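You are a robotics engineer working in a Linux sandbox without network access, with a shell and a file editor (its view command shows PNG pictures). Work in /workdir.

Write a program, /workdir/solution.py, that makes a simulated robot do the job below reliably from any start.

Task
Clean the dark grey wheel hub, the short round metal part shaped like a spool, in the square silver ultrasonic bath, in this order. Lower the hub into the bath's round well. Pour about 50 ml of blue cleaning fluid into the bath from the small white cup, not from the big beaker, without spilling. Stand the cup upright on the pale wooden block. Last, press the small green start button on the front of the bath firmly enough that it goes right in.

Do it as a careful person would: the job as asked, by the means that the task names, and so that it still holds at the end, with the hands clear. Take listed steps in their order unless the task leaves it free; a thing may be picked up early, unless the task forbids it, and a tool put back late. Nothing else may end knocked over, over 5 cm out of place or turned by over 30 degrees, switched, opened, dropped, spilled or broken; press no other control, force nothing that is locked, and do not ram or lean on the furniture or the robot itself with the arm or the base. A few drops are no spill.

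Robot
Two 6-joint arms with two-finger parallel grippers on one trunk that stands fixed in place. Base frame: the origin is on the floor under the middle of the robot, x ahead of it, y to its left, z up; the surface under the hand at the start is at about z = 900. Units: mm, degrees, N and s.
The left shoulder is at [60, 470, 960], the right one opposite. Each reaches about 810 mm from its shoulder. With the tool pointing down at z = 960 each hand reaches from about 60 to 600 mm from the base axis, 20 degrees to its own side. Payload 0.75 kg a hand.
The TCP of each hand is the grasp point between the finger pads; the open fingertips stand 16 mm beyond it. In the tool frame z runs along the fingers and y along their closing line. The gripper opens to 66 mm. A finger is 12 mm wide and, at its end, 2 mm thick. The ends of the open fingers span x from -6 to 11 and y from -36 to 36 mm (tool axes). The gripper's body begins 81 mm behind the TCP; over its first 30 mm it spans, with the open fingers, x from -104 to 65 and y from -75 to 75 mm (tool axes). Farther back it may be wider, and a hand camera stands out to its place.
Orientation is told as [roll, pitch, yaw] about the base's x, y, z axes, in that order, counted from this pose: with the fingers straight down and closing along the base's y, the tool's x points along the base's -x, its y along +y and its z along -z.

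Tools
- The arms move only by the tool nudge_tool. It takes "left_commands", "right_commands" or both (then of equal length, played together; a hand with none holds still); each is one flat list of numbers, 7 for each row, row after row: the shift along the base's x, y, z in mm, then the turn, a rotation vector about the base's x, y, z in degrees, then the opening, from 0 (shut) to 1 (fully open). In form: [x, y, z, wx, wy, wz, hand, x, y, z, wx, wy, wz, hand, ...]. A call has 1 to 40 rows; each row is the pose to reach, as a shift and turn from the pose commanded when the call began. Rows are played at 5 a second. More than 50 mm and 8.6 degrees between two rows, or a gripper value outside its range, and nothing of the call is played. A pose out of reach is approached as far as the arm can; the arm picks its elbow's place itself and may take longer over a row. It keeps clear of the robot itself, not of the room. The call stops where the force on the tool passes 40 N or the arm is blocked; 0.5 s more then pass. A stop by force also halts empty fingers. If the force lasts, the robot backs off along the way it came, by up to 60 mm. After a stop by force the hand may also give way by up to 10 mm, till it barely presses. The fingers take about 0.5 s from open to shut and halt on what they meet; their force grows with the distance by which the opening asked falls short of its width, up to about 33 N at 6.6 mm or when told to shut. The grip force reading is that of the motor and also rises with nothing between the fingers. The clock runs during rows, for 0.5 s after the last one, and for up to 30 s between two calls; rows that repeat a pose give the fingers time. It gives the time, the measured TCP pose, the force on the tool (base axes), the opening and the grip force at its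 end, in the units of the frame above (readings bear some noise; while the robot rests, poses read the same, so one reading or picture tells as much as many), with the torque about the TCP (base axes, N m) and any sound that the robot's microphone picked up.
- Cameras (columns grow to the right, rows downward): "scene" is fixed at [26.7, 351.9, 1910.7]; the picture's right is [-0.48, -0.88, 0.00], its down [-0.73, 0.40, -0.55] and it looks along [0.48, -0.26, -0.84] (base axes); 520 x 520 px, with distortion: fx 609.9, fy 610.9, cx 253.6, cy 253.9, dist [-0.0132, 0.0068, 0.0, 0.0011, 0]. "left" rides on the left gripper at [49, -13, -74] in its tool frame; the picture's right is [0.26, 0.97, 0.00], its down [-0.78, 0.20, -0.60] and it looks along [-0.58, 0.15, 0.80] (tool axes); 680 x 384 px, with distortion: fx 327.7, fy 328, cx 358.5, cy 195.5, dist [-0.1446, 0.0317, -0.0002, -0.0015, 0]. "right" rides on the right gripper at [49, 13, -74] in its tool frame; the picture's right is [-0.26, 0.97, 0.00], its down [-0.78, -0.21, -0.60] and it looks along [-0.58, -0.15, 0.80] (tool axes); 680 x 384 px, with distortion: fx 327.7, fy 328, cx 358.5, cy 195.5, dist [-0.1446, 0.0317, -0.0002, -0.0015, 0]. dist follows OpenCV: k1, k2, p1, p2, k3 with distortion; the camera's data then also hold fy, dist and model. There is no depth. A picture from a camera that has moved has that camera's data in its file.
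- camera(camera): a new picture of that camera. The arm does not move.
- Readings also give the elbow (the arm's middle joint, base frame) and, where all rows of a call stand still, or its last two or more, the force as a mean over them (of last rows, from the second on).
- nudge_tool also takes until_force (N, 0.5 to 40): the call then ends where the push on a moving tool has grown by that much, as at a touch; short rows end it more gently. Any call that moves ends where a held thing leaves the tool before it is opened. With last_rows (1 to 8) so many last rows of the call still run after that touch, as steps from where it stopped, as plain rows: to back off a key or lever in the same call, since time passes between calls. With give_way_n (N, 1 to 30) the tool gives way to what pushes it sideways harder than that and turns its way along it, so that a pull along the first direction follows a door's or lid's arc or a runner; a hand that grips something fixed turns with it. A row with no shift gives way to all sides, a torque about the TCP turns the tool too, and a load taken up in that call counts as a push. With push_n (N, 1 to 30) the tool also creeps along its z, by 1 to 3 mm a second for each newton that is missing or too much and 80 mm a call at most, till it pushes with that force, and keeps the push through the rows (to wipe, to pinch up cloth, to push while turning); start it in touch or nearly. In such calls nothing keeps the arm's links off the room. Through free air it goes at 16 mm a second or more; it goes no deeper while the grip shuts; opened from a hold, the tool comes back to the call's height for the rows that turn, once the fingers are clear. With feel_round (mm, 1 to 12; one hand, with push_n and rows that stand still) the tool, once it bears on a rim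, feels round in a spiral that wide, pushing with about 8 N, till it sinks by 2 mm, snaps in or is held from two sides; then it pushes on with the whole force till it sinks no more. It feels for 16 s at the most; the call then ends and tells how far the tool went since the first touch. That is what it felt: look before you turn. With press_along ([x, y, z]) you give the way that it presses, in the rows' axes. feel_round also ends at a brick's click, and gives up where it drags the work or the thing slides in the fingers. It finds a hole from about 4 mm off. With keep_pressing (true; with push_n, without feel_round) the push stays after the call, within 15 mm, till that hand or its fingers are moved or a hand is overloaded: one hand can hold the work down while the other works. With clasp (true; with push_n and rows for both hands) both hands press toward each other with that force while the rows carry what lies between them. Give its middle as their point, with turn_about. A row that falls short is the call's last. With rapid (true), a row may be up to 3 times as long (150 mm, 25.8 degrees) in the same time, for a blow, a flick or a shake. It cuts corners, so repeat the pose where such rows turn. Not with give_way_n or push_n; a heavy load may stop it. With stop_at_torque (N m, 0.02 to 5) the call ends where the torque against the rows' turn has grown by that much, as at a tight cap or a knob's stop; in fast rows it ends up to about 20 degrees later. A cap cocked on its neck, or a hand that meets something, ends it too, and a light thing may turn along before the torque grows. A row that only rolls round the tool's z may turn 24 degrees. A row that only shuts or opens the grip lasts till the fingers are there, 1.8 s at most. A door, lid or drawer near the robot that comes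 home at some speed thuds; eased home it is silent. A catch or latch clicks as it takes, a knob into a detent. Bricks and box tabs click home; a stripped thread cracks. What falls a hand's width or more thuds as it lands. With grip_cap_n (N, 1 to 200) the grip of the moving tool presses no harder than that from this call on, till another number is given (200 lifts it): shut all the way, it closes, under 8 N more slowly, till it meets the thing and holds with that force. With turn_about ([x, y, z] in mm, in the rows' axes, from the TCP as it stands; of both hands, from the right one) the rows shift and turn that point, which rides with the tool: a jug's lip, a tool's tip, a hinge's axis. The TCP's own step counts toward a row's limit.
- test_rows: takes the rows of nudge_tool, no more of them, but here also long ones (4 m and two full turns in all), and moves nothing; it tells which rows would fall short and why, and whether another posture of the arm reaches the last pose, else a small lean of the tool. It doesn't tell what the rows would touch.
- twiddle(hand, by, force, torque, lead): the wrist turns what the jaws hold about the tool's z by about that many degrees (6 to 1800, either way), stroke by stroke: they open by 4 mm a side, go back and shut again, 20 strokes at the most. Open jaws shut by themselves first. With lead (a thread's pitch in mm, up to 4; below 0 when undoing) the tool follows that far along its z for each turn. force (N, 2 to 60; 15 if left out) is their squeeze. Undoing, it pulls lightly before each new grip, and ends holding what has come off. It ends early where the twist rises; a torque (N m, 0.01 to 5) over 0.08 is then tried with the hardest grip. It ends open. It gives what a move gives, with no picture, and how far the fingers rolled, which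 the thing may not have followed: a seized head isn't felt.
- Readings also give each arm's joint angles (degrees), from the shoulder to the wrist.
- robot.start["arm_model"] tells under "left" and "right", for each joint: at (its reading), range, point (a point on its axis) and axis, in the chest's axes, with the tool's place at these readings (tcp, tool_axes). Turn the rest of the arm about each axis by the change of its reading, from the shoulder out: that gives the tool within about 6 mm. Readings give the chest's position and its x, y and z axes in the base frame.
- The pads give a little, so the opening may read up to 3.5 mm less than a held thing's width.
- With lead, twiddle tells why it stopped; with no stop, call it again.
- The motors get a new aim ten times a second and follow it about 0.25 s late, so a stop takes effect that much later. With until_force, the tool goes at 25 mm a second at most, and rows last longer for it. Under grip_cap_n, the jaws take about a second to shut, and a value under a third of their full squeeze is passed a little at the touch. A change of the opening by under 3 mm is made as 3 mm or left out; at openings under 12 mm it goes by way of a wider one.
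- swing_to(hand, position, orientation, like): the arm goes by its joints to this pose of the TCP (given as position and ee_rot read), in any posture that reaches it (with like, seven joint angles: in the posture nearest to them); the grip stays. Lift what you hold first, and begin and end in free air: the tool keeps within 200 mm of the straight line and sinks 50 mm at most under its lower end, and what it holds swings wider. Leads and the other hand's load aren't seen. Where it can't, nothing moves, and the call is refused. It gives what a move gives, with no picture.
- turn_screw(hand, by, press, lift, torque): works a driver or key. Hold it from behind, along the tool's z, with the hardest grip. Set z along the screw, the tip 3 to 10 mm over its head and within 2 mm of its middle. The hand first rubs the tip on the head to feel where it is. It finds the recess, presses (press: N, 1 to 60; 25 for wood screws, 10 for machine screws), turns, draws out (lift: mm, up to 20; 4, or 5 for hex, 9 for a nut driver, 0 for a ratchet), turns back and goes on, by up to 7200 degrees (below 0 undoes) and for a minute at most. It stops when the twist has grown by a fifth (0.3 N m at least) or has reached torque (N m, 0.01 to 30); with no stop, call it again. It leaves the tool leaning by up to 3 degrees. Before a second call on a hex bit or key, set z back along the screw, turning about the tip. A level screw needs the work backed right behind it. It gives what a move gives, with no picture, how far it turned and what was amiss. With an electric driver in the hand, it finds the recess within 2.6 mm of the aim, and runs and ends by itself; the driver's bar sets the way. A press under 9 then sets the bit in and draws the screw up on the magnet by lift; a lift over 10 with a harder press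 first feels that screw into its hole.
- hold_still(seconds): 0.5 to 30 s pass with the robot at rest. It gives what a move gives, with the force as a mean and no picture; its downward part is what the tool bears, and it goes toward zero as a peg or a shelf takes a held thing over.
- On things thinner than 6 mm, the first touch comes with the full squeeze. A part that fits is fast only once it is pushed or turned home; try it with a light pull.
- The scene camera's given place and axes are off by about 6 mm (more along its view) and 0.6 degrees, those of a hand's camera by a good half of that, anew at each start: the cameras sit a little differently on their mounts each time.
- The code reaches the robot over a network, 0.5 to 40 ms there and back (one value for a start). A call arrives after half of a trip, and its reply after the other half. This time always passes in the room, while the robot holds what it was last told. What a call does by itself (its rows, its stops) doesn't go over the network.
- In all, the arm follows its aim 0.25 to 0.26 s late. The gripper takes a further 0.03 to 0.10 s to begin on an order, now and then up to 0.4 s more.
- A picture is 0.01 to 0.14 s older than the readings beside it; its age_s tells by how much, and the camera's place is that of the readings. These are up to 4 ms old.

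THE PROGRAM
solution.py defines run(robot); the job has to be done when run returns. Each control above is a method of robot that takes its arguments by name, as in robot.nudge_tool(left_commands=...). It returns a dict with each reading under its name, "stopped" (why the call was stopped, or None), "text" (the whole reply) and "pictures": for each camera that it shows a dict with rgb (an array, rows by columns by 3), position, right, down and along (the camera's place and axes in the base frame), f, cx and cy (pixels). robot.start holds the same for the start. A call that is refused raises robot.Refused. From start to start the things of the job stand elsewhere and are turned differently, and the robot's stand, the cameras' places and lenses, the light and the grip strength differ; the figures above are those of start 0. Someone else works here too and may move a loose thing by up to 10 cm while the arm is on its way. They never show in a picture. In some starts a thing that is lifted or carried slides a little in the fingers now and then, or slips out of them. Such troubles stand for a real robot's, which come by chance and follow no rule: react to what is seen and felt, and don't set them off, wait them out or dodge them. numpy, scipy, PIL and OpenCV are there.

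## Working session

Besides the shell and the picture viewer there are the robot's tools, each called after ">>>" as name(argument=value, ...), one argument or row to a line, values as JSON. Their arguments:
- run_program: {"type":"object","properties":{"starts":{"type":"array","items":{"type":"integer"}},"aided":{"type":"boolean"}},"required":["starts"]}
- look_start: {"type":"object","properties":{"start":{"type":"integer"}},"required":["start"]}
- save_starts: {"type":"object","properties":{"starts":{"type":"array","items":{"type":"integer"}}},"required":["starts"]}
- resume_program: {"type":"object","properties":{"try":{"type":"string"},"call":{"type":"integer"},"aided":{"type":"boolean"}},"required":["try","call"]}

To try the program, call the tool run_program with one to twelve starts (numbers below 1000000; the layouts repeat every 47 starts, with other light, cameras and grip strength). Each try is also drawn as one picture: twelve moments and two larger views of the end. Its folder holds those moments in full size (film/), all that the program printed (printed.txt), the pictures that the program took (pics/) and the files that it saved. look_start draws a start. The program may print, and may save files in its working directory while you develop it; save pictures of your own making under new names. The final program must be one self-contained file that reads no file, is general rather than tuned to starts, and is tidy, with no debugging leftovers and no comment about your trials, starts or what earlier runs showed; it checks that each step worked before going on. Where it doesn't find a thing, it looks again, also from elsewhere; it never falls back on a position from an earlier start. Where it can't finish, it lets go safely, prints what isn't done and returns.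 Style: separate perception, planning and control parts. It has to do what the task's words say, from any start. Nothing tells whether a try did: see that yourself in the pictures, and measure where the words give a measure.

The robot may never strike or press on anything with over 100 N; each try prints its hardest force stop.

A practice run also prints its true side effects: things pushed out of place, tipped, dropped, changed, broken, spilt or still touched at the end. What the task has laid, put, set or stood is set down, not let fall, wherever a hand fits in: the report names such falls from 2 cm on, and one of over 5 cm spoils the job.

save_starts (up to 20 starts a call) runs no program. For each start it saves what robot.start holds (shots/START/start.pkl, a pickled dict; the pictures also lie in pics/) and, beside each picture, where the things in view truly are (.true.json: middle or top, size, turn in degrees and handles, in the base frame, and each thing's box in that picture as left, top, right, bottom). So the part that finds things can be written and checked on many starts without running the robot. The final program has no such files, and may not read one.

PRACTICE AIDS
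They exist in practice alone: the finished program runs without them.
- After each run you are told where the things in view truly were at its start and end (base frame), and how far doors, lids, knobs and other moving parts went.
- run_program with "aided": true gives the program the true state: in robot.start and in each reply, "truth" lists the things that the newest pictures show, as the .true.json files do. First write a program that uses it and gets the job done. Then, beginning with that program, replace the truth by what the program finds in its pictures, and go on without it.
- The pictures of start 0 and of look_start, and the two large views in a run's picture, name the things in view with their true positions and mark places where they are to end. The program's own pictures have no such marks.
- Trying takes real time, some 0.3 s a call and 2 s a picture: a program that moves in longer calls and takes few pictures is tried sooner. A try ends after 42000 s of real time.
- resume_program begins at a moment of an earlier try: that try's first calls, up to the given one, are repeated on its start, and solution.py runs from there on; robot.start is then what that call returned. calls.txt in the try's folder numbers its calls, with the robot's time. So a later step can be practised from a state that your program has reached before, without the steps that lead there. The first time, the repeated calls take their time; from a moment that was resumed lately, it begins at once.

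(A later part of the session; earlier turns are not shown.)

```bash
cd /workdir && cat src/c_plan.py
```

```text
# ----------------------------------------------------------------------------
# Planning: the arm's kinematics
# ----------------------------------------------------------------------------

JOINTS = [0, 1, 3, 4, 5, 6]  # the six of the seven told joints that move
LEAST_BEND, EASY_BEND = 7.0, 50.0  # of the elbow
TRAVEL_SLACK = 100.0


def aim(heading, tilt, rolled=False):
    """Tool axes that point outward by tilt from straight down; rolled puts the camera on top."""
    return about_z(heading) @ about_y(-tilt) @ TOOL_DOWN @ about_z(180.0 * rolled)


def resampled(path, marks, wanted):
    return np.stack([np.interp(wanted, marks, angles) for angles in np.transpose(path)], 1)


class Kinematics:
    """A waist, two links in a vertical plane and a three-axis wrist that stays bent one way."""

    def __init__(self, start, side):
        model = start["arm_model"][side]
        shoulder, elbow, wrist = (np.array(model["point"][k], float) for k in (1, 3, 5))
        self.shoulder = np.array(start["chest position"], float) + shoulder
        self.upper, self.fore = length(elbow - shoulder), length(wrist - elbow)
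        self.hand = length(np.array(model["tcp"]) - wrist)
        sense = float(np.sign(model["axis"][0][2]))
        self.senses = np.array([sense, 1, 1, sense, 1, sense])
        outward = (elbow - shoulder) @ about_z(sense * model["at"][0])[:, 0]
        self.crank = math.degrees(math.atan2(outward, elbow[2] - shoulder[2])) - model["at"][1]
        self.limits = np.array(model["range"], float)[JOINTS]
        self.limits[2, 0], self.limits[4, 0] = self.crank, 0.0

    def read(self, angles):
        return np.array(angles, float)[JOINTS] * self.senses

    def elbow(self, q):
        return self.shoulder + (about_z(q[0]) @ about_y(q[1] + self.crank))[:, 2] * self.upper

    def forward(self, q):
        forearm = about_z(q[0]) @ about_y(q[1] + q[2])
        axes = forearm @ about_z(q[3]) @ about_y(q[4]) @ about_z(q[5])
        return Pose(self.elbow(q) + forearm[:, 2] * self.fore + axes[:, 2] * self.hand, axes)

    def inverse(self, pose):
        """The joint angles for a tool pose; a pose too far off gives the stretched arm."""
        wrist = pose.at - pose.axes[:, 2] * self.hand - self.shoulder
        cosine = (wrist @ wrist - self.upper ** 2 - self.fore ** 2) / (2 * self.upper * self.fore)
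        bend = max(math.acos(np.clip(cosine, -1, 1)), math.radians(LEAST_BEND))
        rise = (math.atan2(length(wrist[:2]), wrist[2])
                - math.atan2(self.fore * math.sin(bend), self.upper + self.fore * math.cos(bend)))
        return self.pointing([bearing_of(wrist), math.degrees(rise) - self.crank, math.degrees(bend) + self.crank], pose.axes)

    def pointing(self, q, axes):
        """The joint angles that keep waist, shoulder and elbow of q and give the tool these axes."""
        rest = (about_z(q[0]) @ about_y(q[1] + q[2])).T @ axes
        return np.r_[q[:3], bearing_of(rest[:, 2]), math.degrees(math.acos(np.clip(rest[2, 2], -1, 1))),
                     bearing_of([-rest[2, 0], rest[2, 1]])]

    def with_elbow(self, q, elbow):
        """The joint angles with another elbow that, near full reach, give almost the same tool pose."""
        return self.pointing([q[0], q[1] - (elbow - q[2]) / 2, elbow], self.forward(q).axes)

    def bend(self, pose):
        return self.inverse(pose)[2] - self.crank

    def spare(self, pose):
        """By how many degrees the joints stay off their ends, the stretched arm and the straight wrist."""
        q = self.inverse(pose)
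        return float(min((q - self.limits[:, 0] - [6, 4, 11, 7, 14, 7]).min(), (self.limits[:, 1] - 7 - q).min()))

    def heading(self, point):
        return bearing_of(point - self.shoulder)

    def distance(self, point):
        return length((point - self.shoulder)[:2])

    def outward(self, point):
        return about_z(self.heading(point))[:, 0]

    def swung(self, pose, angle):
        return standing(*self.shoulder, angle) @ pose.shifted(-self.shoulder)

    def strides(self, path):
        """How far the tool shifts and turns from each row of joint angles to the next."""
        poses = [self.forward(q) for q in path]
        return np.transpose([(length(b.at - a.at), length(turn_vector(b.axes @ a.axes.T))) for a, b in zip(poses, poses[1:])])

    def way(self, q, end):
        """Joint angles along an even way round the shoulder, from q to a tool pose."""
        start, last = self.forward(q), self.inverse(end)
        shares = np.linspace(0, 1, 3 + int(np.abs(last - q).max() / 2))[1:]
        swing, roll = self.heading(end.at) - self.heading(start.at), last[5] - q[5]
        end = self.swung(Pose(end.at, end.axes @ about_z(-roll)), -swing)
        six = np.r_[end.at - start.at, turn_vector(end.axes @ start.axes.T)]
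        way = np.array([self.inverse(self.swung(start.nudged(share * six, np.zeros(3)), share * swing)) for share in shares])
        way[:, 5] = q[5] + (way[:, 5] - q[5] + 180) % 360 - 180 + shares * roll
        return list(way)

    def arches(self, path, slack):
        """Legs that keep above a path, by at most slack mm, with shoulder and elbow rising and then sinking together."""
        shares = np.linspace(0, 1, 7)
        for apex in (0.0, 1.0, 0.5) if slack < TRAVEL_SLACK else (0.5, 0.0, 1.0):
            even = resampled(path, np.linspace(0, 1, len(path)), np.r_[apex * shares, apex + (1 - apex) * shares[1:]])
            top, halves = even[:, 1:3].min(0), (even[:7, 1:3], even[:5:-1, 1:3])
            rising, sinking = (np.minimum(np.minimum.accumulate(half), half[0] + shares[:, None] * (top - half[0])) for half in halves)
            arch = np.vstack([rising, sinking[-2::-1]])
            if (np.radians(even[:, 1:3] - arch) @ [self.upper + self.fore, self.fore]).max() <= slack:
                arch = np.array([self.pointing(np.r_[q[0], angles], self.forward(q).axes) for q, angles in zip(even, arch)])
                arch[:, 5] = even[:, 5] + (arch[:, 5] - even[:, 5] + 180) % 360 - 180
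                return [arch[:7], arch[6:]]
        even = resampled(path, np.linspace(0, 1, len(path)), np.linspace(0, 1, 13))
        return self.arches(even[:7], slack) + self.arches(even[6:], slack)

    def legs(self, path, slack, least_bend):
        """Splits a path so that near full reach shoulder and elbow never turn against each other.

        If they do, their friction reads as a force large enough to stop the arm.
        """
        steps, legs, end = np.diff(path, axis=0), [path[:1]], 0
        for stretched, run in itertools.groupby(np.minimum(path[1:, 2], path[:-1, 2]) < least_bend + self.crank):
            start, end = end, end + len(list(run))
            opposed = start + np.flatnonzero(stretched * steps[start:end, 1] * steps[start:end, 2] < 0)
            parts = [path[start:end + 1]]
            if len(opposed):
                parts = self.arches(path[opposed[0]:opposed[-1] + 2], slack)
                parts[0] = np.vstack([path[start:opposed[0]], parts[0]])
                parts[-1] = np.vstack([parts[-1], path[opposed[-1] + 2:end + 1]])
            legs[-1:] = [np.vstack([legs[-1], parts[0][1:]]), *parts[1:]]
        return [leg for leg in legs if np.ptp(leg, axis=0).max() > 0.15] or [path]

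    def pitched(self, pose, pivot, angle):
        return pose.nudged(np.r_[0, 0, 0, np.cross(self.outward(pivot), UP) * angle], pose.local(pivot))

    def leaned(self, pose, pivot, most):
        """The pose, pitched up about a point by the least angle that brings it in reach; None if none does."""
        tipped = (self.pitched(pose, pivot, angle) for angle in range(most + 1))
        return next((pose for pose in tipped if self.spare(pose) > 0), None)

    def raised(self, pose, pivot, rise):
        """The pose with a point of it so much higher; near full reach it pitches up, so that the elbow keeps its bend."""
        bend, pose, angle = min(self.bend(pose), EASY_BEND), pose.shifted(rise * UP), 0.0
        for step in 20.0 / 2 ** np.arange(10) if self.bend(pose) < bend else ():
            angle += step * (self.bend(self.pitched(pose, pivot + rise * UP, angle + step)) < bend)
        return self.pitched(pose, pivot + rise * UP, angle)


class Calibration:
    """How far the joints truly stand from their readings, learnt from what is seen to be level."""
    DOUBT = np.array([0.2, 0.7, 1.0, 2.0, 2.5, 2.5])

    def __init__(self, kinematics):
        self.kinematics, self.offsets, self.covariance = kinematics, np.zeros(6), np.diag(self.DOUBT ** 2)
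        self.last = np.zeros(6)

    def learn(self, q, seen, height, noise):
        """A Kalman step for a level thing at a known height; seen is its pose in the tool's frame."""
        def faults(offsets):
            pose = self.kinematics.forward(q + offsets) @ seen
            return np.r_[np.degrees(pose.axes[:2, 2]), pose.at[2] - height]

        self.covariance += np.diag(self.DOUBT ** 2) * 0.2 * min(np.abs(q - self.last).sum() / 150, 1.0)
        slopes = np.stack([(faults(self.offsets + 0.1 * step) - faults(self.offsets)) / 0.1 for step in np.eye(6)], 1)
        fault, expected = faults(self.offsets), slopes @ self.covariance @ slopes.T + np.diag(noise) ** 2
        surprise = fault @ np.linalg.solve(expected, fault)
        gain = self.covariance @ slopes.T @ np.linalg.inv(expected) * min(1.0, 12.0 / max(surprise, 1e-6))
        self.offsets = self.offsets - gain @ fault
        self.covariance -= gain @ slopes @ self.covariance
        self.last = q


# ----------------------------------------------------------------------------
# Planning: clearance
# ----------------------------------------------------------------------------

def lattice(xs, ys, zs):
    return np.array([(x, y, z) for x in xs for y in ys for z in zs], float)


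HAND_BODY = np.vstack([
    lattice((-32, 26), np.linspace(-75, 75, 7), (-78, -120)),  # the fingers' rail
    lattice((-26, 26), (-35, 0, 35), (-150, -185, -220)),  # the wrist
    lattice((50,), (-22, 0, 22), (-62, -82)), lattice((66,), (-22, 0, 22), (-71,)),  # the camera
    [(x, y, z) for x, z in ((-107, -113), (-98, -87), (-80, -78), (-72, -130)) for y in (-22, 22)]])  # the bracket
HUB_BODY = np.vstack([ring(HUB_RADIUS, z, 0, 16)[:, :3] for z in (0.0, 42.0)])
CUP_BODY = np.vstack([ring(CUP_FOOT_RADIUS, 0.0, 0, 16)[:, :3], ring(CUP_RIM_RADIUS, CUP_HEIGHT, 0, 16)[:, :3]])


def hand_points(tool, opening):
    blade = np.vstack([FINGER_BLADE, (FINGER_BLADE[[0, 1]] + FINGER_BLADE[[6, 5]]) / 2, FINGER_ROOT])
    return tool.place(np.vstack([HAND_BODY, finger_points(blade, 1, opening), finger_points(blade, -1, opening)]))


def arm_points(kinematics, tool, opening):
    wrist, elbow = tool.at - tool.axes[:, 2] * kinematics.hand, kinematics.elbow(kinematics.inverse(tool))
    forearm = wrist + np.linspace(0, 0.7, 5)[:, None] * (elbow - wrist) - 35 * UP
    sideways = 30 * np.cross(kinematics.outward(wrist), UP)
    return np.vstack([hand_points(tool, opening), forearm + sideways, forearm - sideways])


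def gaps(shape, pose, points):
    """How far each point is from a standing thing; below zero inside it."""
    local = pose.upright().local(points)
    radius, above = np.linalg.norm(local[:, :2], axis=1), local[:, 2] - shape.height
    if shape in (BLOCK, BATH):
        beyond = np.abs(local[:, :2]) - (BLOCK_HALF if shape is BLOCK else (-PANEL_X, BATH_HALF))
        beside = np.linalg.norm(np.maximum(beyond, 0), axis=1) + np.minimum(beyond.max(1), 0)
        if shape is BATH:
            beside = np.maximum(beside, WELL_RADIUS - 3 - radius)
    else:
        beside = radius - (BEAKER_RIM_RADIUS if shape is BEAKER else CUP_RIM_RADIUS)
    return np.hypot(np.maximum(beside, 0), np.maximum(above, 0)) + np.minimum(np.maximum(beside, above), 0)


def clearance(points, things, skip=()):
    return min([gaps(shape, pose, points).min() for shape, pose in things.items() if shape not in skip] + [100.0])


def merit(kinematics, poses, opening, things, skip=()):
    """How good a row of tool poses is: by its clearance, then by its joints' room; None if out of reach."""
    spare = min(kinematics.spare(pose) for pose in poses)
    if spare <= -1:
        return None
    room = clearance(np.vstack([arm_points(kinematics, pose, opening) for pose in poses]), things, skip)
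    bend = min(kinematics.bend(pose) for pose in poses)
    return min(room, 15.0) + 0.2 * min(room, 40.0) + 0.3 * min(spare, 12.0) + 0.1 * min(bend, EASY_BEND)


def best_of(options):
    """The plan with the highest merit among (merit, plan) pairs; None if there is none."""
    options = [option for option in options if option[0] is not None]
    return max(options, key=lambda option: option[0])[1] if options else None


# ----------------------------------------------------------------------------
# Planning: hand poses for the steps
# ----------------------------------------------------------------------------

HUB_OPENING, CUP_GRIP_TILT, PRESS_TILT = 40.0, 45.0, 56.0
TRAVEL_Z, HUB_TRAVEL_Z, CROSSING_REACH, HUB_OFF_MIDDLE = 1105.0, 1135.0, 620.0, 37.0
ROLLED_SWINGS = (20, 12, 28, 36, 45, 55)  # heading against the arm's plane; without it the last joint is at its end


def hub_grip(heading, tilt):
    """The tool in the hub's frame: the fingertips' low corners beside the bearing, on the shoulder."""
    axes = aim(heading, tilt)
    return Pose(about_z(heading) @ [-1.5, 0, HUB_SHOULDER_Z] - axes @ [FINGER_TIP_X[1], 0, FINGER_TIP_Z], axes)


def pinched_height(grip):
    """How many mm of the hub's bearing lie between the fingers' faces."""
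    heights = np.linspace(HUB_SHOULDER_Z, HUB_TOP_Z, 41)
    x, _, z = grip.local(np.outer(heights, UP)).T
    behind = FINGER_TIP_Z - z
    between = (behind > 0) & (x > FINGER_TIP_X[0] - 0.34 * behind) & (x < FINGER_TIP_X[1] + 0.25 * behind)
    return float(between.mean() * np.ptp(heights))


def cup_grip(heading):
    """The tool in the cup's frame: the fingers round its narrow foot, the camera over its mouth."""
    axes = aim(heading, CUP_GRIP_TILT, rolled=True)
    return Pose(about_z(heading) @ [2.0, 0, 13.0] - axes @ [FINGER_TIP_X[0], 0, FINGER_TIP_Z], axes)


def on(thing, grip):
    """A grip that is given along the base's axes, set on a thing as it was seen."""
    return Pose(thing.at, turn_between(UP, thing.axes[:, 2])) @ grip


def backed(pose, back, up=0.0):
    return pose.shifted(-back * pose.axes[:, 2] + up * UP)


def withdrawn(kinematics, tool):
    """Back and up from what the open fingers stand round; the hand pitches down so that the elbow keeps its bend."""
    ahead, wrist = unit(tool.axes[:, 2] * [1, 1, 0]), -kinematics.hand * UP
    reach = tool.place(wrist) - kinematics.shoulder
    back = np.clip(80 * reach[2] / max(reach @ ahead, 150.0), 0, 50) + 5
    return tool.nudged(np.r_[80 * UP - back * ahead, 15 * np.cross(UP, ahead)], wrist)


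def route(kinematics, start, end, height):
    """Tool poses from one place to another that pass at this height, and short of the bench's back."""
    if length((end.at - start.at)[:2]) < 30 and abs(kinematics.inverse(end)[5] - kinematics.inverse(start)[5]) < 45:
        return [end]
    crossing = abs(kinematics.heading(end.at) - kinematics.heading(start.at)) > 12

    def raised(pose, least_bend):
        pose = pose.shifted(UP * max(height - pose.at[2], 0.0))
        for _ in range(30):
            if kinematics.bend(pose) < least_bend or crossing and kinematics.distance(pose.at) > CROSSING_REACH:
                pose = pose.shifted(-8 * kinematics.outward(pose.at))
        return pose

    bends = [min(kinematics.bend(pose), EASY_BEND) - 1 for pose in (start, end)]
    return [raised(start, bends[0]), raised(end, bends[1]), end]


def plan_view(kinematics, mount, things, point, distance, tilts, side=0):
    """A clear pose from which the hand's camera sees a point over the fingertips; rolled if a side is given."""
    options = []
    for rank, tilt in enumerate(tilts):
        for farther in (0, 40, -40, 80, -80):
            for swing in (20, 30, 45) if side else (0,):
                axes = aim(kinematics.heading(point) + side * swing, tilt, rolled=side != 0)
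                pose = Pose(point - axes @ mount.place(np.array([0, -0.15, 1]) * (distance + farther)), axes)
                if clearance(hand_points(pose, FULL_OPENING), things) > 30 and pose.at[2] > BENCH_Z + 60:
                    value = merit(kinematics, [pose], FULL_OPENING, things)
                    options.append((value and value - rank - 0.05 * abs(farther) - 0.02 * swing, pose))
    return best_of(options)


def plan_hub_grip(kinematics, things, tilt):
    hub, options = things[HUB].upright(), []
    for swing in range(-45, 46, 15):
        heading = kinematics.heading(hub.at) + swing
        grip = on(hub, hub_grip(heading, tilt))
        value = merit(kinematics, [grip, backed(grip, 50, 10)], FULL_OPENING, things, [HUB])
        options.append((value and value - 0.05 * abs(swing), heading))
    return best_of(options)


def plan_cup_grip(kinematics, things, sides=(1, -1)):
    """The heading of the grip and to which side of the arm's plane it swings."""
    cup, options = things[CUP].upright(), []
    for side in sides:
        for rank, swing in enumerate(ROLLED_SWINGS):
            heading = kinematics.heading(cup.at) + side * swing
            grip = on(cup, cup_grip(heading))
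            value = merit(kinematics, [grip, backed(grip, 60), backed(grip, 0, 75)], FULL_OPENING, things, [CUP])
            options.append((value and value - 0.3 * rank - (side != sides[0]), (heading, side)))
    return best_of(options)


def turned_to(tool, heading):
    """A tool pose in a round thing's frame, turned about that thing's axis to this heading."""
    return standing(0, 0, 0, heading - bearing_of(tool.axes[:, 2])) @ tool


def plan_well(kinematics, bath, grip, side):
    """The merit and the tool poses of the best way down into the well, to its side away from the pour."""
    bath, options = bath.upright(), []
    for aside in (85, 70, 55, 40, 25):
        for swing in (0, -12, 12):
            spot = bath.at - HUB_OFF_MIDDLE * about_z(kinematics.heading(bath.at) + side * aside)[:, 0]
            tool = turned_to(grip, kinematics.heading(spot) + swing)
            pivot = spot + (WELL_FLOOR_Z + 25) * UP
            down = kinematics.leaned(tool.shifted(spot + WELL_FLOOR_Z * UP), pivot, 10)
            if down:
                lean = (down @ grip.inverse()).lean
                down = down.shifted(UP * HUB_RADIUS * math.sin(math.radians(lean)))
                way = [kinematics.raised(down, pivot, rise) for rise in (98, 70, 45, 20)] + [down]
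                room = min(gaps(BATH, bath, hand_points(pose, HUB_OPENING)).min() for pose in way)
                value = min(room, 18.0) - 0.7 * lean - 0.03 * abs(swing) + 0.15 * aside
                if min(kinematics.spare(pose) for pose in way) > -2:
                    options.append((value, (value, way)))
    return best_of(options) or (None, None)


def plan_hub_tilt(kinematics, bath, side):
    """How far the hand has to tilt on the hub so that it reaches into the well."""
    return best_of([(plan_well(kinematics, bath, hub_grip(0, tilt), side)[0], tilt) for tilt in (25, 30, 35, 40)])


@dataclass(frozen=True, eq=False)
class Pour:
    """Tips the held cup, sideways and forward, by rolling the last joint alone."""
    level: Pose  # the tool before it rolls
    grip: Pose
    side: int

    def rolled(self, roll):
        return Pose(self.level.at, self.level.axes @ about_z(-self.side * roll))

    def tool(self, tilt):
        rolls = np.arange(0.0, 171.0, 5.0)
        leans = np.maximum.accumulate([(self.rolled(roll) @ self.grip.inverse()).lean for roll in rolls])
        return self.rolled(np.interp(tilt, leans, rolls))

    def shifted(self, shift):
        return replace(self, level=self.level.shifted(shift))


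def stream(cup):
    """Where the fluid may fall from a tilted cup: off its foot, off its lip and thrown past the lip."""
    way = unit(cup.axes[:, 2] * [1, 1, 0])
    down = unit(cup.axes[:, 2] * cup.axes[2, 2] - UP)
    lip = cup.place(UP * CUP_HEIGHT) + CUP_RIM_RADIUS * down
    return np.array([cup.at + CUP_FOOT_RADIUS * down, lip, lip + 25 * way])[:, :2]


def plan_pour(kinematics, things, grip, side, tilts):
    """The lowest pour over these tilts whose stream stays well inside the rim and misses the hub."""
    bath, hub, options = things[BATH].upright(), things[HUB].upright(), []
    for swing, pitch in lattice((0, -10, -20), (40, 45, 50, 55, 60), (0,))[:, :2]:
        heading = kinematics.heading(bath.at) + side * swing
        middle = Pour(Pose(bath.at + (BATH_HEIGHT + 24) * UP, aim(heading, pitch, rolled=True)), grip, side)
        tools = [middle.tool(tilt) for tilt in tilts]
        cups = [tool @ grip.inverse() for tool in tools]
        if cups[-1].lean < tilts[-1] - 1:
            continue
        hand = np.vstack([hand_points(tool, 2 * CUP_FOOT_RADIUS) for tool in tools])
        body, falls = np.vstack([cup.place(CUP_BODY) for cup in cups]), np.array([stream(cup) for cup in cups[1:]])
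        for shift in lattice(range(-48, 49, 8), range(-56, 57, 8), (0,)) @ about_z(heading).T:
            inside = WELL_RADIUS - np.linalg.norm(falls + (shift - bath.at)[:2], axis=2).max()
            if inside < 15:
                continue
            off_hub = np.linalg.norm(falls[:, 1:] + (shift - hub.at)[:2], axis=2).min() - HUB_RADIUS
            for rise in range(0, 60, 4):
                moved = shift + rise * UP
                if min(gaps(BATH, bath, hand + moved).min() - 4, gaps(BATH, bath, body + moved).min(),
                       (body + moved)[:, 2].min() - hub.at[2] - HUB_TOP_Z) > 11:
                    break
            spare = min(kinematics.spare(tool.shifted(moved)) for tool in tools)
            if spare > 0:
                value = min(inside, 35) + 0.7 * min(off_hub, 25) - 0.3 * rise - 0.2 * pitch + 0.2 * min(spare, 15)
                options.append((value, middle.shifted(moved)))
    return best_of(options)


def before_pour(kinematics, pour):
    """The tool with the cup upright over the well."""
    at = pour.level.at - 30 * kinematics.outward(pour.level.at)
    at[2] = max(at[2] + 12, TRAVEL_Z - 10)
    pose = Pose(at, turned_to(pour.grip, kinematics.heading(at) + ROLLED_SWINGS[0] * pour.side).axes)
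    return kinematics.leaned(pose, at, 20) or pose


def stand_poses(kinematics, grip, spot, heading):
    """The tool with the held cup over a spot and with the cup on it; None if that is out of reach."""
    down = kinematics.leaned(turned_to(grip, heading).shifted(spot), spot, 7)
    if not down:
        return None
    down = down.shifted(UP * CUP_FOOT_RADIUS * math.sin(math.radians((down @ grip.inverse()).lean)))
    return kinematics.raised(down, spot, 40), down


def plan_stand(kinematics, things, grip, side, spot):
    """The merit and the hand's heading for standing the cup on a spot."""
    options = []
    for rank, swing in enumerate(ROLLED_SWINGS):
        heading = kinematics.heading(spot) + side * swing
        poses = stand_poses(kinematics, grip, spot, heading)
        value = poses and merit(kinematics, [*poses, withdrawn(kinematics, poses[1])], FULL_OPENING, things, [CUP])
        if value is not None:
            options.append((value - 1.5 * (poses[1] @ grip.inverse()).lean - 0.3 * rank, heading))
    return max(options, default=(None, None))


def press_pose(bath, axes, depth=0.0):
    """The tool with the shut fingertips' foremost corner on the middle of the button, or so much deeper."""
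    return Pose(bath.place(BUTTON + [depth, 0, 0]) - axes @ [FINGER_TIP_X[0], 0, FINGER_TIP_Z], axes)


def before_button(bath, axes):
    return press_pose(bath, axes, -45.0).shifted(30 * UP)


def plan_press(kinematics, things):
    """The merit and the tool's axes for pressing the button."""
    bath, options = things[BATH].upright(), []
    for tilt, swing in itertools.product((56, 50), (0, -12, 12, -22, 22, -30, 30, -36, 36, -44, 44)):
        axes = aim(bearing_of(bath.axes[:, 0]) + swing, tilt)
        pressing, way = press_pose(bath, axes), [before_button(bath, axes).shifted(up * UP) for up in (0, 35, 70)]
        values = [merit(kinematics, way, FULL_OPENING, things), merit(kinematics, [pressing], 0.0, things, [BATH])]
        if None not in values and gaps(BATH, bath, pressing.place(HAND_BODY)).min() > 9:
            options.append((min(values) - 0.15 * abs(swing) + 0.3 * (tilt - 56), swing, axes))
    return max(options, key=lambda option: option[0], default=(None, None, None))[::2]


@dataclass(frozen=True, eq=False)
class Ending:
    """Where on the block the cup is stood, in which heading of the hand, and the tool's axes at the button."""
    spot: np.ndarray
    heading: float
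    press: np.ndarray


def plan_ending(kinematics, things, grip, side):
    """Picks among the spots that bear the cup's whole foot one that leaves room to press the button."""
    block, options = things[BLOCK].upright(BLOCK.pivot), []
    for x, y in ((0, 0), (-17, 0), (17, 0), (0, -8), (0, 8), (-32, -7), (-32, 7), (32, -7), (32, 7)):
        spot = block.place([x, y, BLOCK_HEIGHT])
        standing_value, heading = plan_stand(kinematics, things, grip, side, spot)
        if heading is not None:
            pressing_value, press = plan_press(kinematics, {**things, CUP: standing(*spot)})
            if press is not None:
                options.append((standing_value + pressing_value - 0.15 * abs(x) - 0.4 * abs(y), Ending(spot, heading, press)))
    return best_of(options)


def plan_watch(kinematics, view, mount, points):
    """A pose for the idle hand, out of the working arm's way, in which its camera sees most of these groups of points."""
    options = []
    for place, heading, pitch in itertools.product(([230, 40, 270], [330, 20, 300]), range(50, 101, 5), range(110, 141, 5)):
        along = about_z(heading) @ about_y(pitch) @ UP
        right = unit(np.cross(UP, along))
        view.pose = Pose(kinematics.shoulder + place, np.c_[right, np.cross(along, right), along])
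        tool = view.pose @ mount.inverse()
        shares = [view.shows(view.project(group)).mean() for group in points]
        options.append((min(shares) + sum(shares) if kinematics.spare(tool) > 0 else None, tool))
    return best_of(options)
```

```bash
cd /workdir && cat src/d_control.py
```

```text
# ----------------------------------------------------------------------------
# Control: the arm
# ----------------------------------------------------------------------------

ROW_SHIFT, ROW_JOINT_TURNS = 18.0, np.array([4.0, 3.0, 4.0, 6.0, 4.0, 9.0])  # for each row, at a pace of 1
PLAIN_ROW, MOST_ROW_TURN, ROWS_A_CALL = (49.0, 8.4), 23.0, 40
STRETCHED_PACE = 1.6
JOINT_FRICTION = np.array([0.12, 0.7, 0.5, 0.25, 0.22, 0.22])  # degrees by which a joint trails its command
MOST_SAG = np.array([1.0, 5.0, 4.0, 2.5, 3.0, 2.5])


class Setback(Exception):
    """A step has gone wrong; a new attempt may mend that."""


def friction_share(bend):
    """How large friction reads as a force at this bend of the elbow, against its peak at 20 degrees."""
    ratio = math.sin(math.radians(bend / 2)) / math.sin(math.radians(10.0))
    return 2 * ratio / (1 + ratio ** 2)


def eased(count, depth):
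    """Shares of a way for so many rows, slower at both ends."""
    shares = np.linspace(0, 1, 1 + count)
    return shares - depth * np.sin(2 * np.pi * shares) / (2 * np.pi)


class Motion:
    """Rows of joint commands to be played in one go; each leads the wanted angles by the joints' friction and sag."""

    def __init__(self, arm):
        self.arm, self.kinematics = arm, arm.kinematics
        self.q, self.lead, self.opening = arm.q, arm.command - arm.q, arm.opening
        self.senses, self.rows = np.zeros(6), []

    @property
    def offsets(self):
        return self.arm.calibration.offsets

    @property
    def tool(self):
        return self.kinematics.forward(self.q + self.offsets)

    def path(self, poses):
        path = [self.q + self.offsets]
        for pose in poses:
            path += self.kinematics.way(path[-1], pose)
        return np.array(path) - self.offsets

    def hold(self, rows):
        self.rows += [np.r_[self.q + self.lead, self.opening]] * rows
        return self

    def fingers(self, opening, rows=0):
        self.opening = opening
        return self.hold(rows)

    def relax(self):
        """Takes back the lead, so that the joints press on nothing."""
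        self.lead, self.senses = self.arm.sag, np.zeros(6)
        return self.hold(1)

    def step(self, before, q, least):
        arm, moving = self.arm, np.abs(q - before) > least
        self.q, self.senses = q, np.where(moving, np.sign(q - before), self.senses)
        self.lead = np.where(moving, arm.sag + self.senses * arm.friction, self.lead)
        if moving[1] != moving[2] and q[2] - self.kinematics.crank < arm.wary_bend:
            busy, idle = (1, 2) if moving[1] else (2, 1)
            self.lead[idle], self.senses[idle] = arm.sag[idle] + 0.3 * self.senses[busy] * arm.friction[idle], 0.0
        self.hold(1)

    def along(self, path, pace=1.0, slack=15.0):
        for number, leg in enumerate(self.kinematics.legs(path, slack, self.arm.wary_bend)):
            self.hold(2 if number else 0)
            shifts, turns = self.kinematics.strides(leg)
            rows = np.c_[shifts / ROW_SHIFT, np.abs(np.diff(leg, axis=0)) / ROW_JOINT_TURNS].max(1) + 1e-6
            stretched = np.minimum(leg[1:, 2], leg[:-1, 2]) - self.kinematics.crank < self.arm.wary_bend
            marks = np.r_[0.0, np.cumsum(rows / np.where(stretched, min(pace, STRETCHED_PACE), pace))]
            for count in itertools.count(1 + int(max(marks[-1], turns.sum() / MOST_ROW_TURN))):
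                angles = resampled(leg, marks, marks[-1] * eased(count, 0.4 if pace < 2 else 0.6))
                if self.kinematics.strides(angles)[1].max() < MOST_ROW_TURN:
                    break
            for before, q in zip(angles, angles[1:]):
                self.step(before, q, 0.05 / len(angles))
        return self

    def through(self, *poses, pace=1.0, slack=15.0):
        return self.along(self.path(poses), pace, slack)

    def roll(self, pose, rate):
        """Turns the last joint alone to where this pose has it, at so many degrees a second."""
        change = np.eye(6)[5] * (self.kinematics.inverse(pose) - self.offsets - self.q)
        angles = self.q + eased(1 + int(5 * length(change) / rate), 0.5)[:, None] * change
        for before, q in zip(angles, angles[1:]):
            self.step(before, q, 1e-6)
        return self


class Arm:
    """Brings one arm's joints to wanted readings, and learns their friction and sag as it goes."""

    def __init__(self, robot, side):
        self.robot, self.side = robot, side
        self.kinematics = Kinematics(robot.start, side)
        self.calibration = Calibration(self.kinematics)
        self.take(robot.start)
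        self.command, self.opening, self.home = self.q, FULL_OPENING, self.tool
        self.sag, self.friction, self.senses = np.zeros(6), JOINT_FRICTION.copy(), np.zeros(6)
        self.false_forces, self.sounds = [], []

    def take(self, reply):
        self.reply, self.width = reply, reply[self.side + "_width"]
        self.q = self.kinematics.read(reply[self.side + "_joint angles"])

    @property
    def tool(self):
        return self.kinematics.forward(self.q + self.calibration.offsets)

    @property
    def wary_bend(self):
        """The elbow's bend below which the joints' friction may read as a force that stops the arm."""
        peak = np.percentile(self.false_forces, 85) if len(self.false_forces) > 3 else 45.0
        return max((bend for bend in range(20, 70) if peak * friction_share(bend) > 35.0), default=0)

    def within_limits(self, commands):
        return np.clip(commands, self.kinematics.limits[:, 0] + 6, self.kinematics.limits[:, 1] - 6)

    def swing(self, command):
        """Goes to a joint command in a way that makes the commanded pose known exactly."""
        self.command = self.within_limits(command)
        pose, like = self.kinematics.forward(self.command), np.zeros(7)
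        like[JOINTS] = self.command * self.kinematics.senses
        angles = Rotation.from_matrix(pose.axes @ TOOL_DOWN).as_euler("xyz", degrees=True)
        try:
            self.take(self.robot.swing_to(hand=self.side, position=pose.at.tolist(), orientation=angles.tolist(),
                                          like=like.tolist()))
        except self.robot.Refused as refusal:
            self.command = self.q
            raise Setback("the arm cannot swing there: %s" % refusal)
        dev_move(self, [self.command])  # DEV

    def play(self, rows, **options):
        """Plays rows of joint commands and openings; tells whether all of them ran."""
        commands = self.within_limits(rows[:, :6])
        poses = [self.kinematics.forward(q) for q in [self.command, *commands]]
        if np.any(self.kinematics.strides([self.command, *commands]).max(1) > PLAIN_ROW):
            options["rapid"] = True
        flat = np.ravel([np.r_[pose.at - poses[0].at, turn_vector(pose.axes @ poses[0].axes.T), opening / FULL_OPENING]
                         for pose, opening in zip(poses[1:], rows[:, 6])])
        try:
            self.take(self.robot.nudge_tool(**{self.side + "_commands": flat.tolist()}, **options))
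        except self.robot.Refused as refusal:
            raise Setback("a move was refused: %s" % refusal)
        self.command, self.opening = commands[-1], rows[-1, 6]
        self.sounds.append(str(self.reply.get("heard")))
        dev_move(self, commands)  # DEV
        return not self.reply["stopped"] and not any("out of reach" in key for key in self.reply)

    def perform(self, motion, free=True, **options):
        """Plays a motion and tells whether it ran to its end; a slip or a real obstacle is a setback."""
        start, rows = self.q, np.array(motion.hold(1).rows)
        for part in np.array_split(rows, -(-len(rows) // ROWS_A_CALL)):
            if not self.play(part, **options):
                reason = self.reply["stopped"] or "a pose is out of reach"
                self.swing(self.q + self.sag)
                if "left the tool" in reason or self.reply["stopped"] or self.q[2] - self.kinematics.crank > 65:
                    raise Setback(reason)
                self.false_forces = [max(self.false_forces + [40.0]) + 4] * 20
                return False
        if free:
            self.learn(motion, short=np.abs(self.q - start).max() < 6)
        return True

    def learn(self, motion, short):
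        """What a joint trails by in free air is its sag plus its friction; a short move back tells the two apart.

        Near full reach the elbow comes to rest anywhere within some degrees, which tells nothing.
        """
        senses, bend = motion.senses, self.q[2] - self.kinematics.crank
        lead = self.command - (self.q if bend > EASY_BEND - 5 else self.kinematics.with_elbow(self.q, motion.q[2]))
        surplus = senses * (lead - self.sag) - self.friction
        friction = self.friction + 0.35 * surplus * (short & (senses * self.senses < 0))
        self.friction = np.clip(friction, 0.4 * JOINT_FRICTION, 2.0 * JOINT_FRICTION)
        self.sag = np.clip(np.where(senses != 0, lead - senses * self.friction, self.sag), -MOST_SAG, MOST_SAG)
        self.senses = np.where(senses != 0, senses, self.senses)
        if senses[1] * senses[2] < 0 and bend < 100:
            self.false_forces.append(length(self.reply[self.side + "_force"]) / friction_share(bend))

    def follow(self, path, pace=1.0, slack=15.0, free=True, after=None):
        """Leads the joints along a path, at once after another motion if one is given; takes it up again after a stop."""
        for _ in range(4):
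            if self.perform((after or Motion(self)).along(path, pace, slack), free):
                return
            nearest = np.abs(path - self.q)[:, :5].sum(1).argmin()
            path, after = np.vstack([self.q, path[min(nearest + 1, len(path) - 1):]]), None
        raise Setback("the arm is blocked")

    def move(self, *poses, within=None, pace=1.0, slack=15.0, free=True, after=None):
        """Moves the tool through poses and, if asked, homes in till it is within some mm of the last."""
        path = (after or Motion(self)).path(poses)
        self.follow(path, pace, slack, free, after)
        goal = self.kinematics.forward(path[-1] + self.calibration.offsets)
        dev_err(self, goal, 0)  # DEV
        for _ in range(6 if within else 0):
            tool = self.tool
            if max(length(goal.at - tool.at), 1.5 * length(turn_vector(goal.axes @ tool.axes.T))) < within:
                break
            self.follow(np.array([self.q, path[-1]]))
            dev_err(self, goal, _ + 1)  # DEV

    def travel(self, pose, height, within=None, pace=1.3):
        """Moves the tool to a pose by way of a safe height."""
        self.move(*route(self.kinematics, self.tool, pose, height), within=within, pace=pace, slack=TRAVEL_SLACK)

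    def lower(self, pose, pace=0.6):
        """Leads the tool below a pose till something bears it: till it stays at the pose's height or sinks no more."""
        height = np.inf
        for depth in (10.0, 18.0, 26.0):
            self.move(pose.shifted(-depth * UP), pace=pace, slack=25.0, free=False)
            sunk, height = height - self.tool.at[2], self.tool.at[2]
            print("  lower", depth, (self.tool.at - pose.at).round(1), self.reply["t"])  # DEV
            if abs(height - pose.at[2]) < 4.0 or sunk < 2.5:
                return True
        return False

    def grip(self, force):
        """Shuts the fingers on a thing; a light grip takes longer."""
        self.perform(Motion(self).fingers(0.0, 3 if force > 30 else 7), grip_cap_n=force)
```

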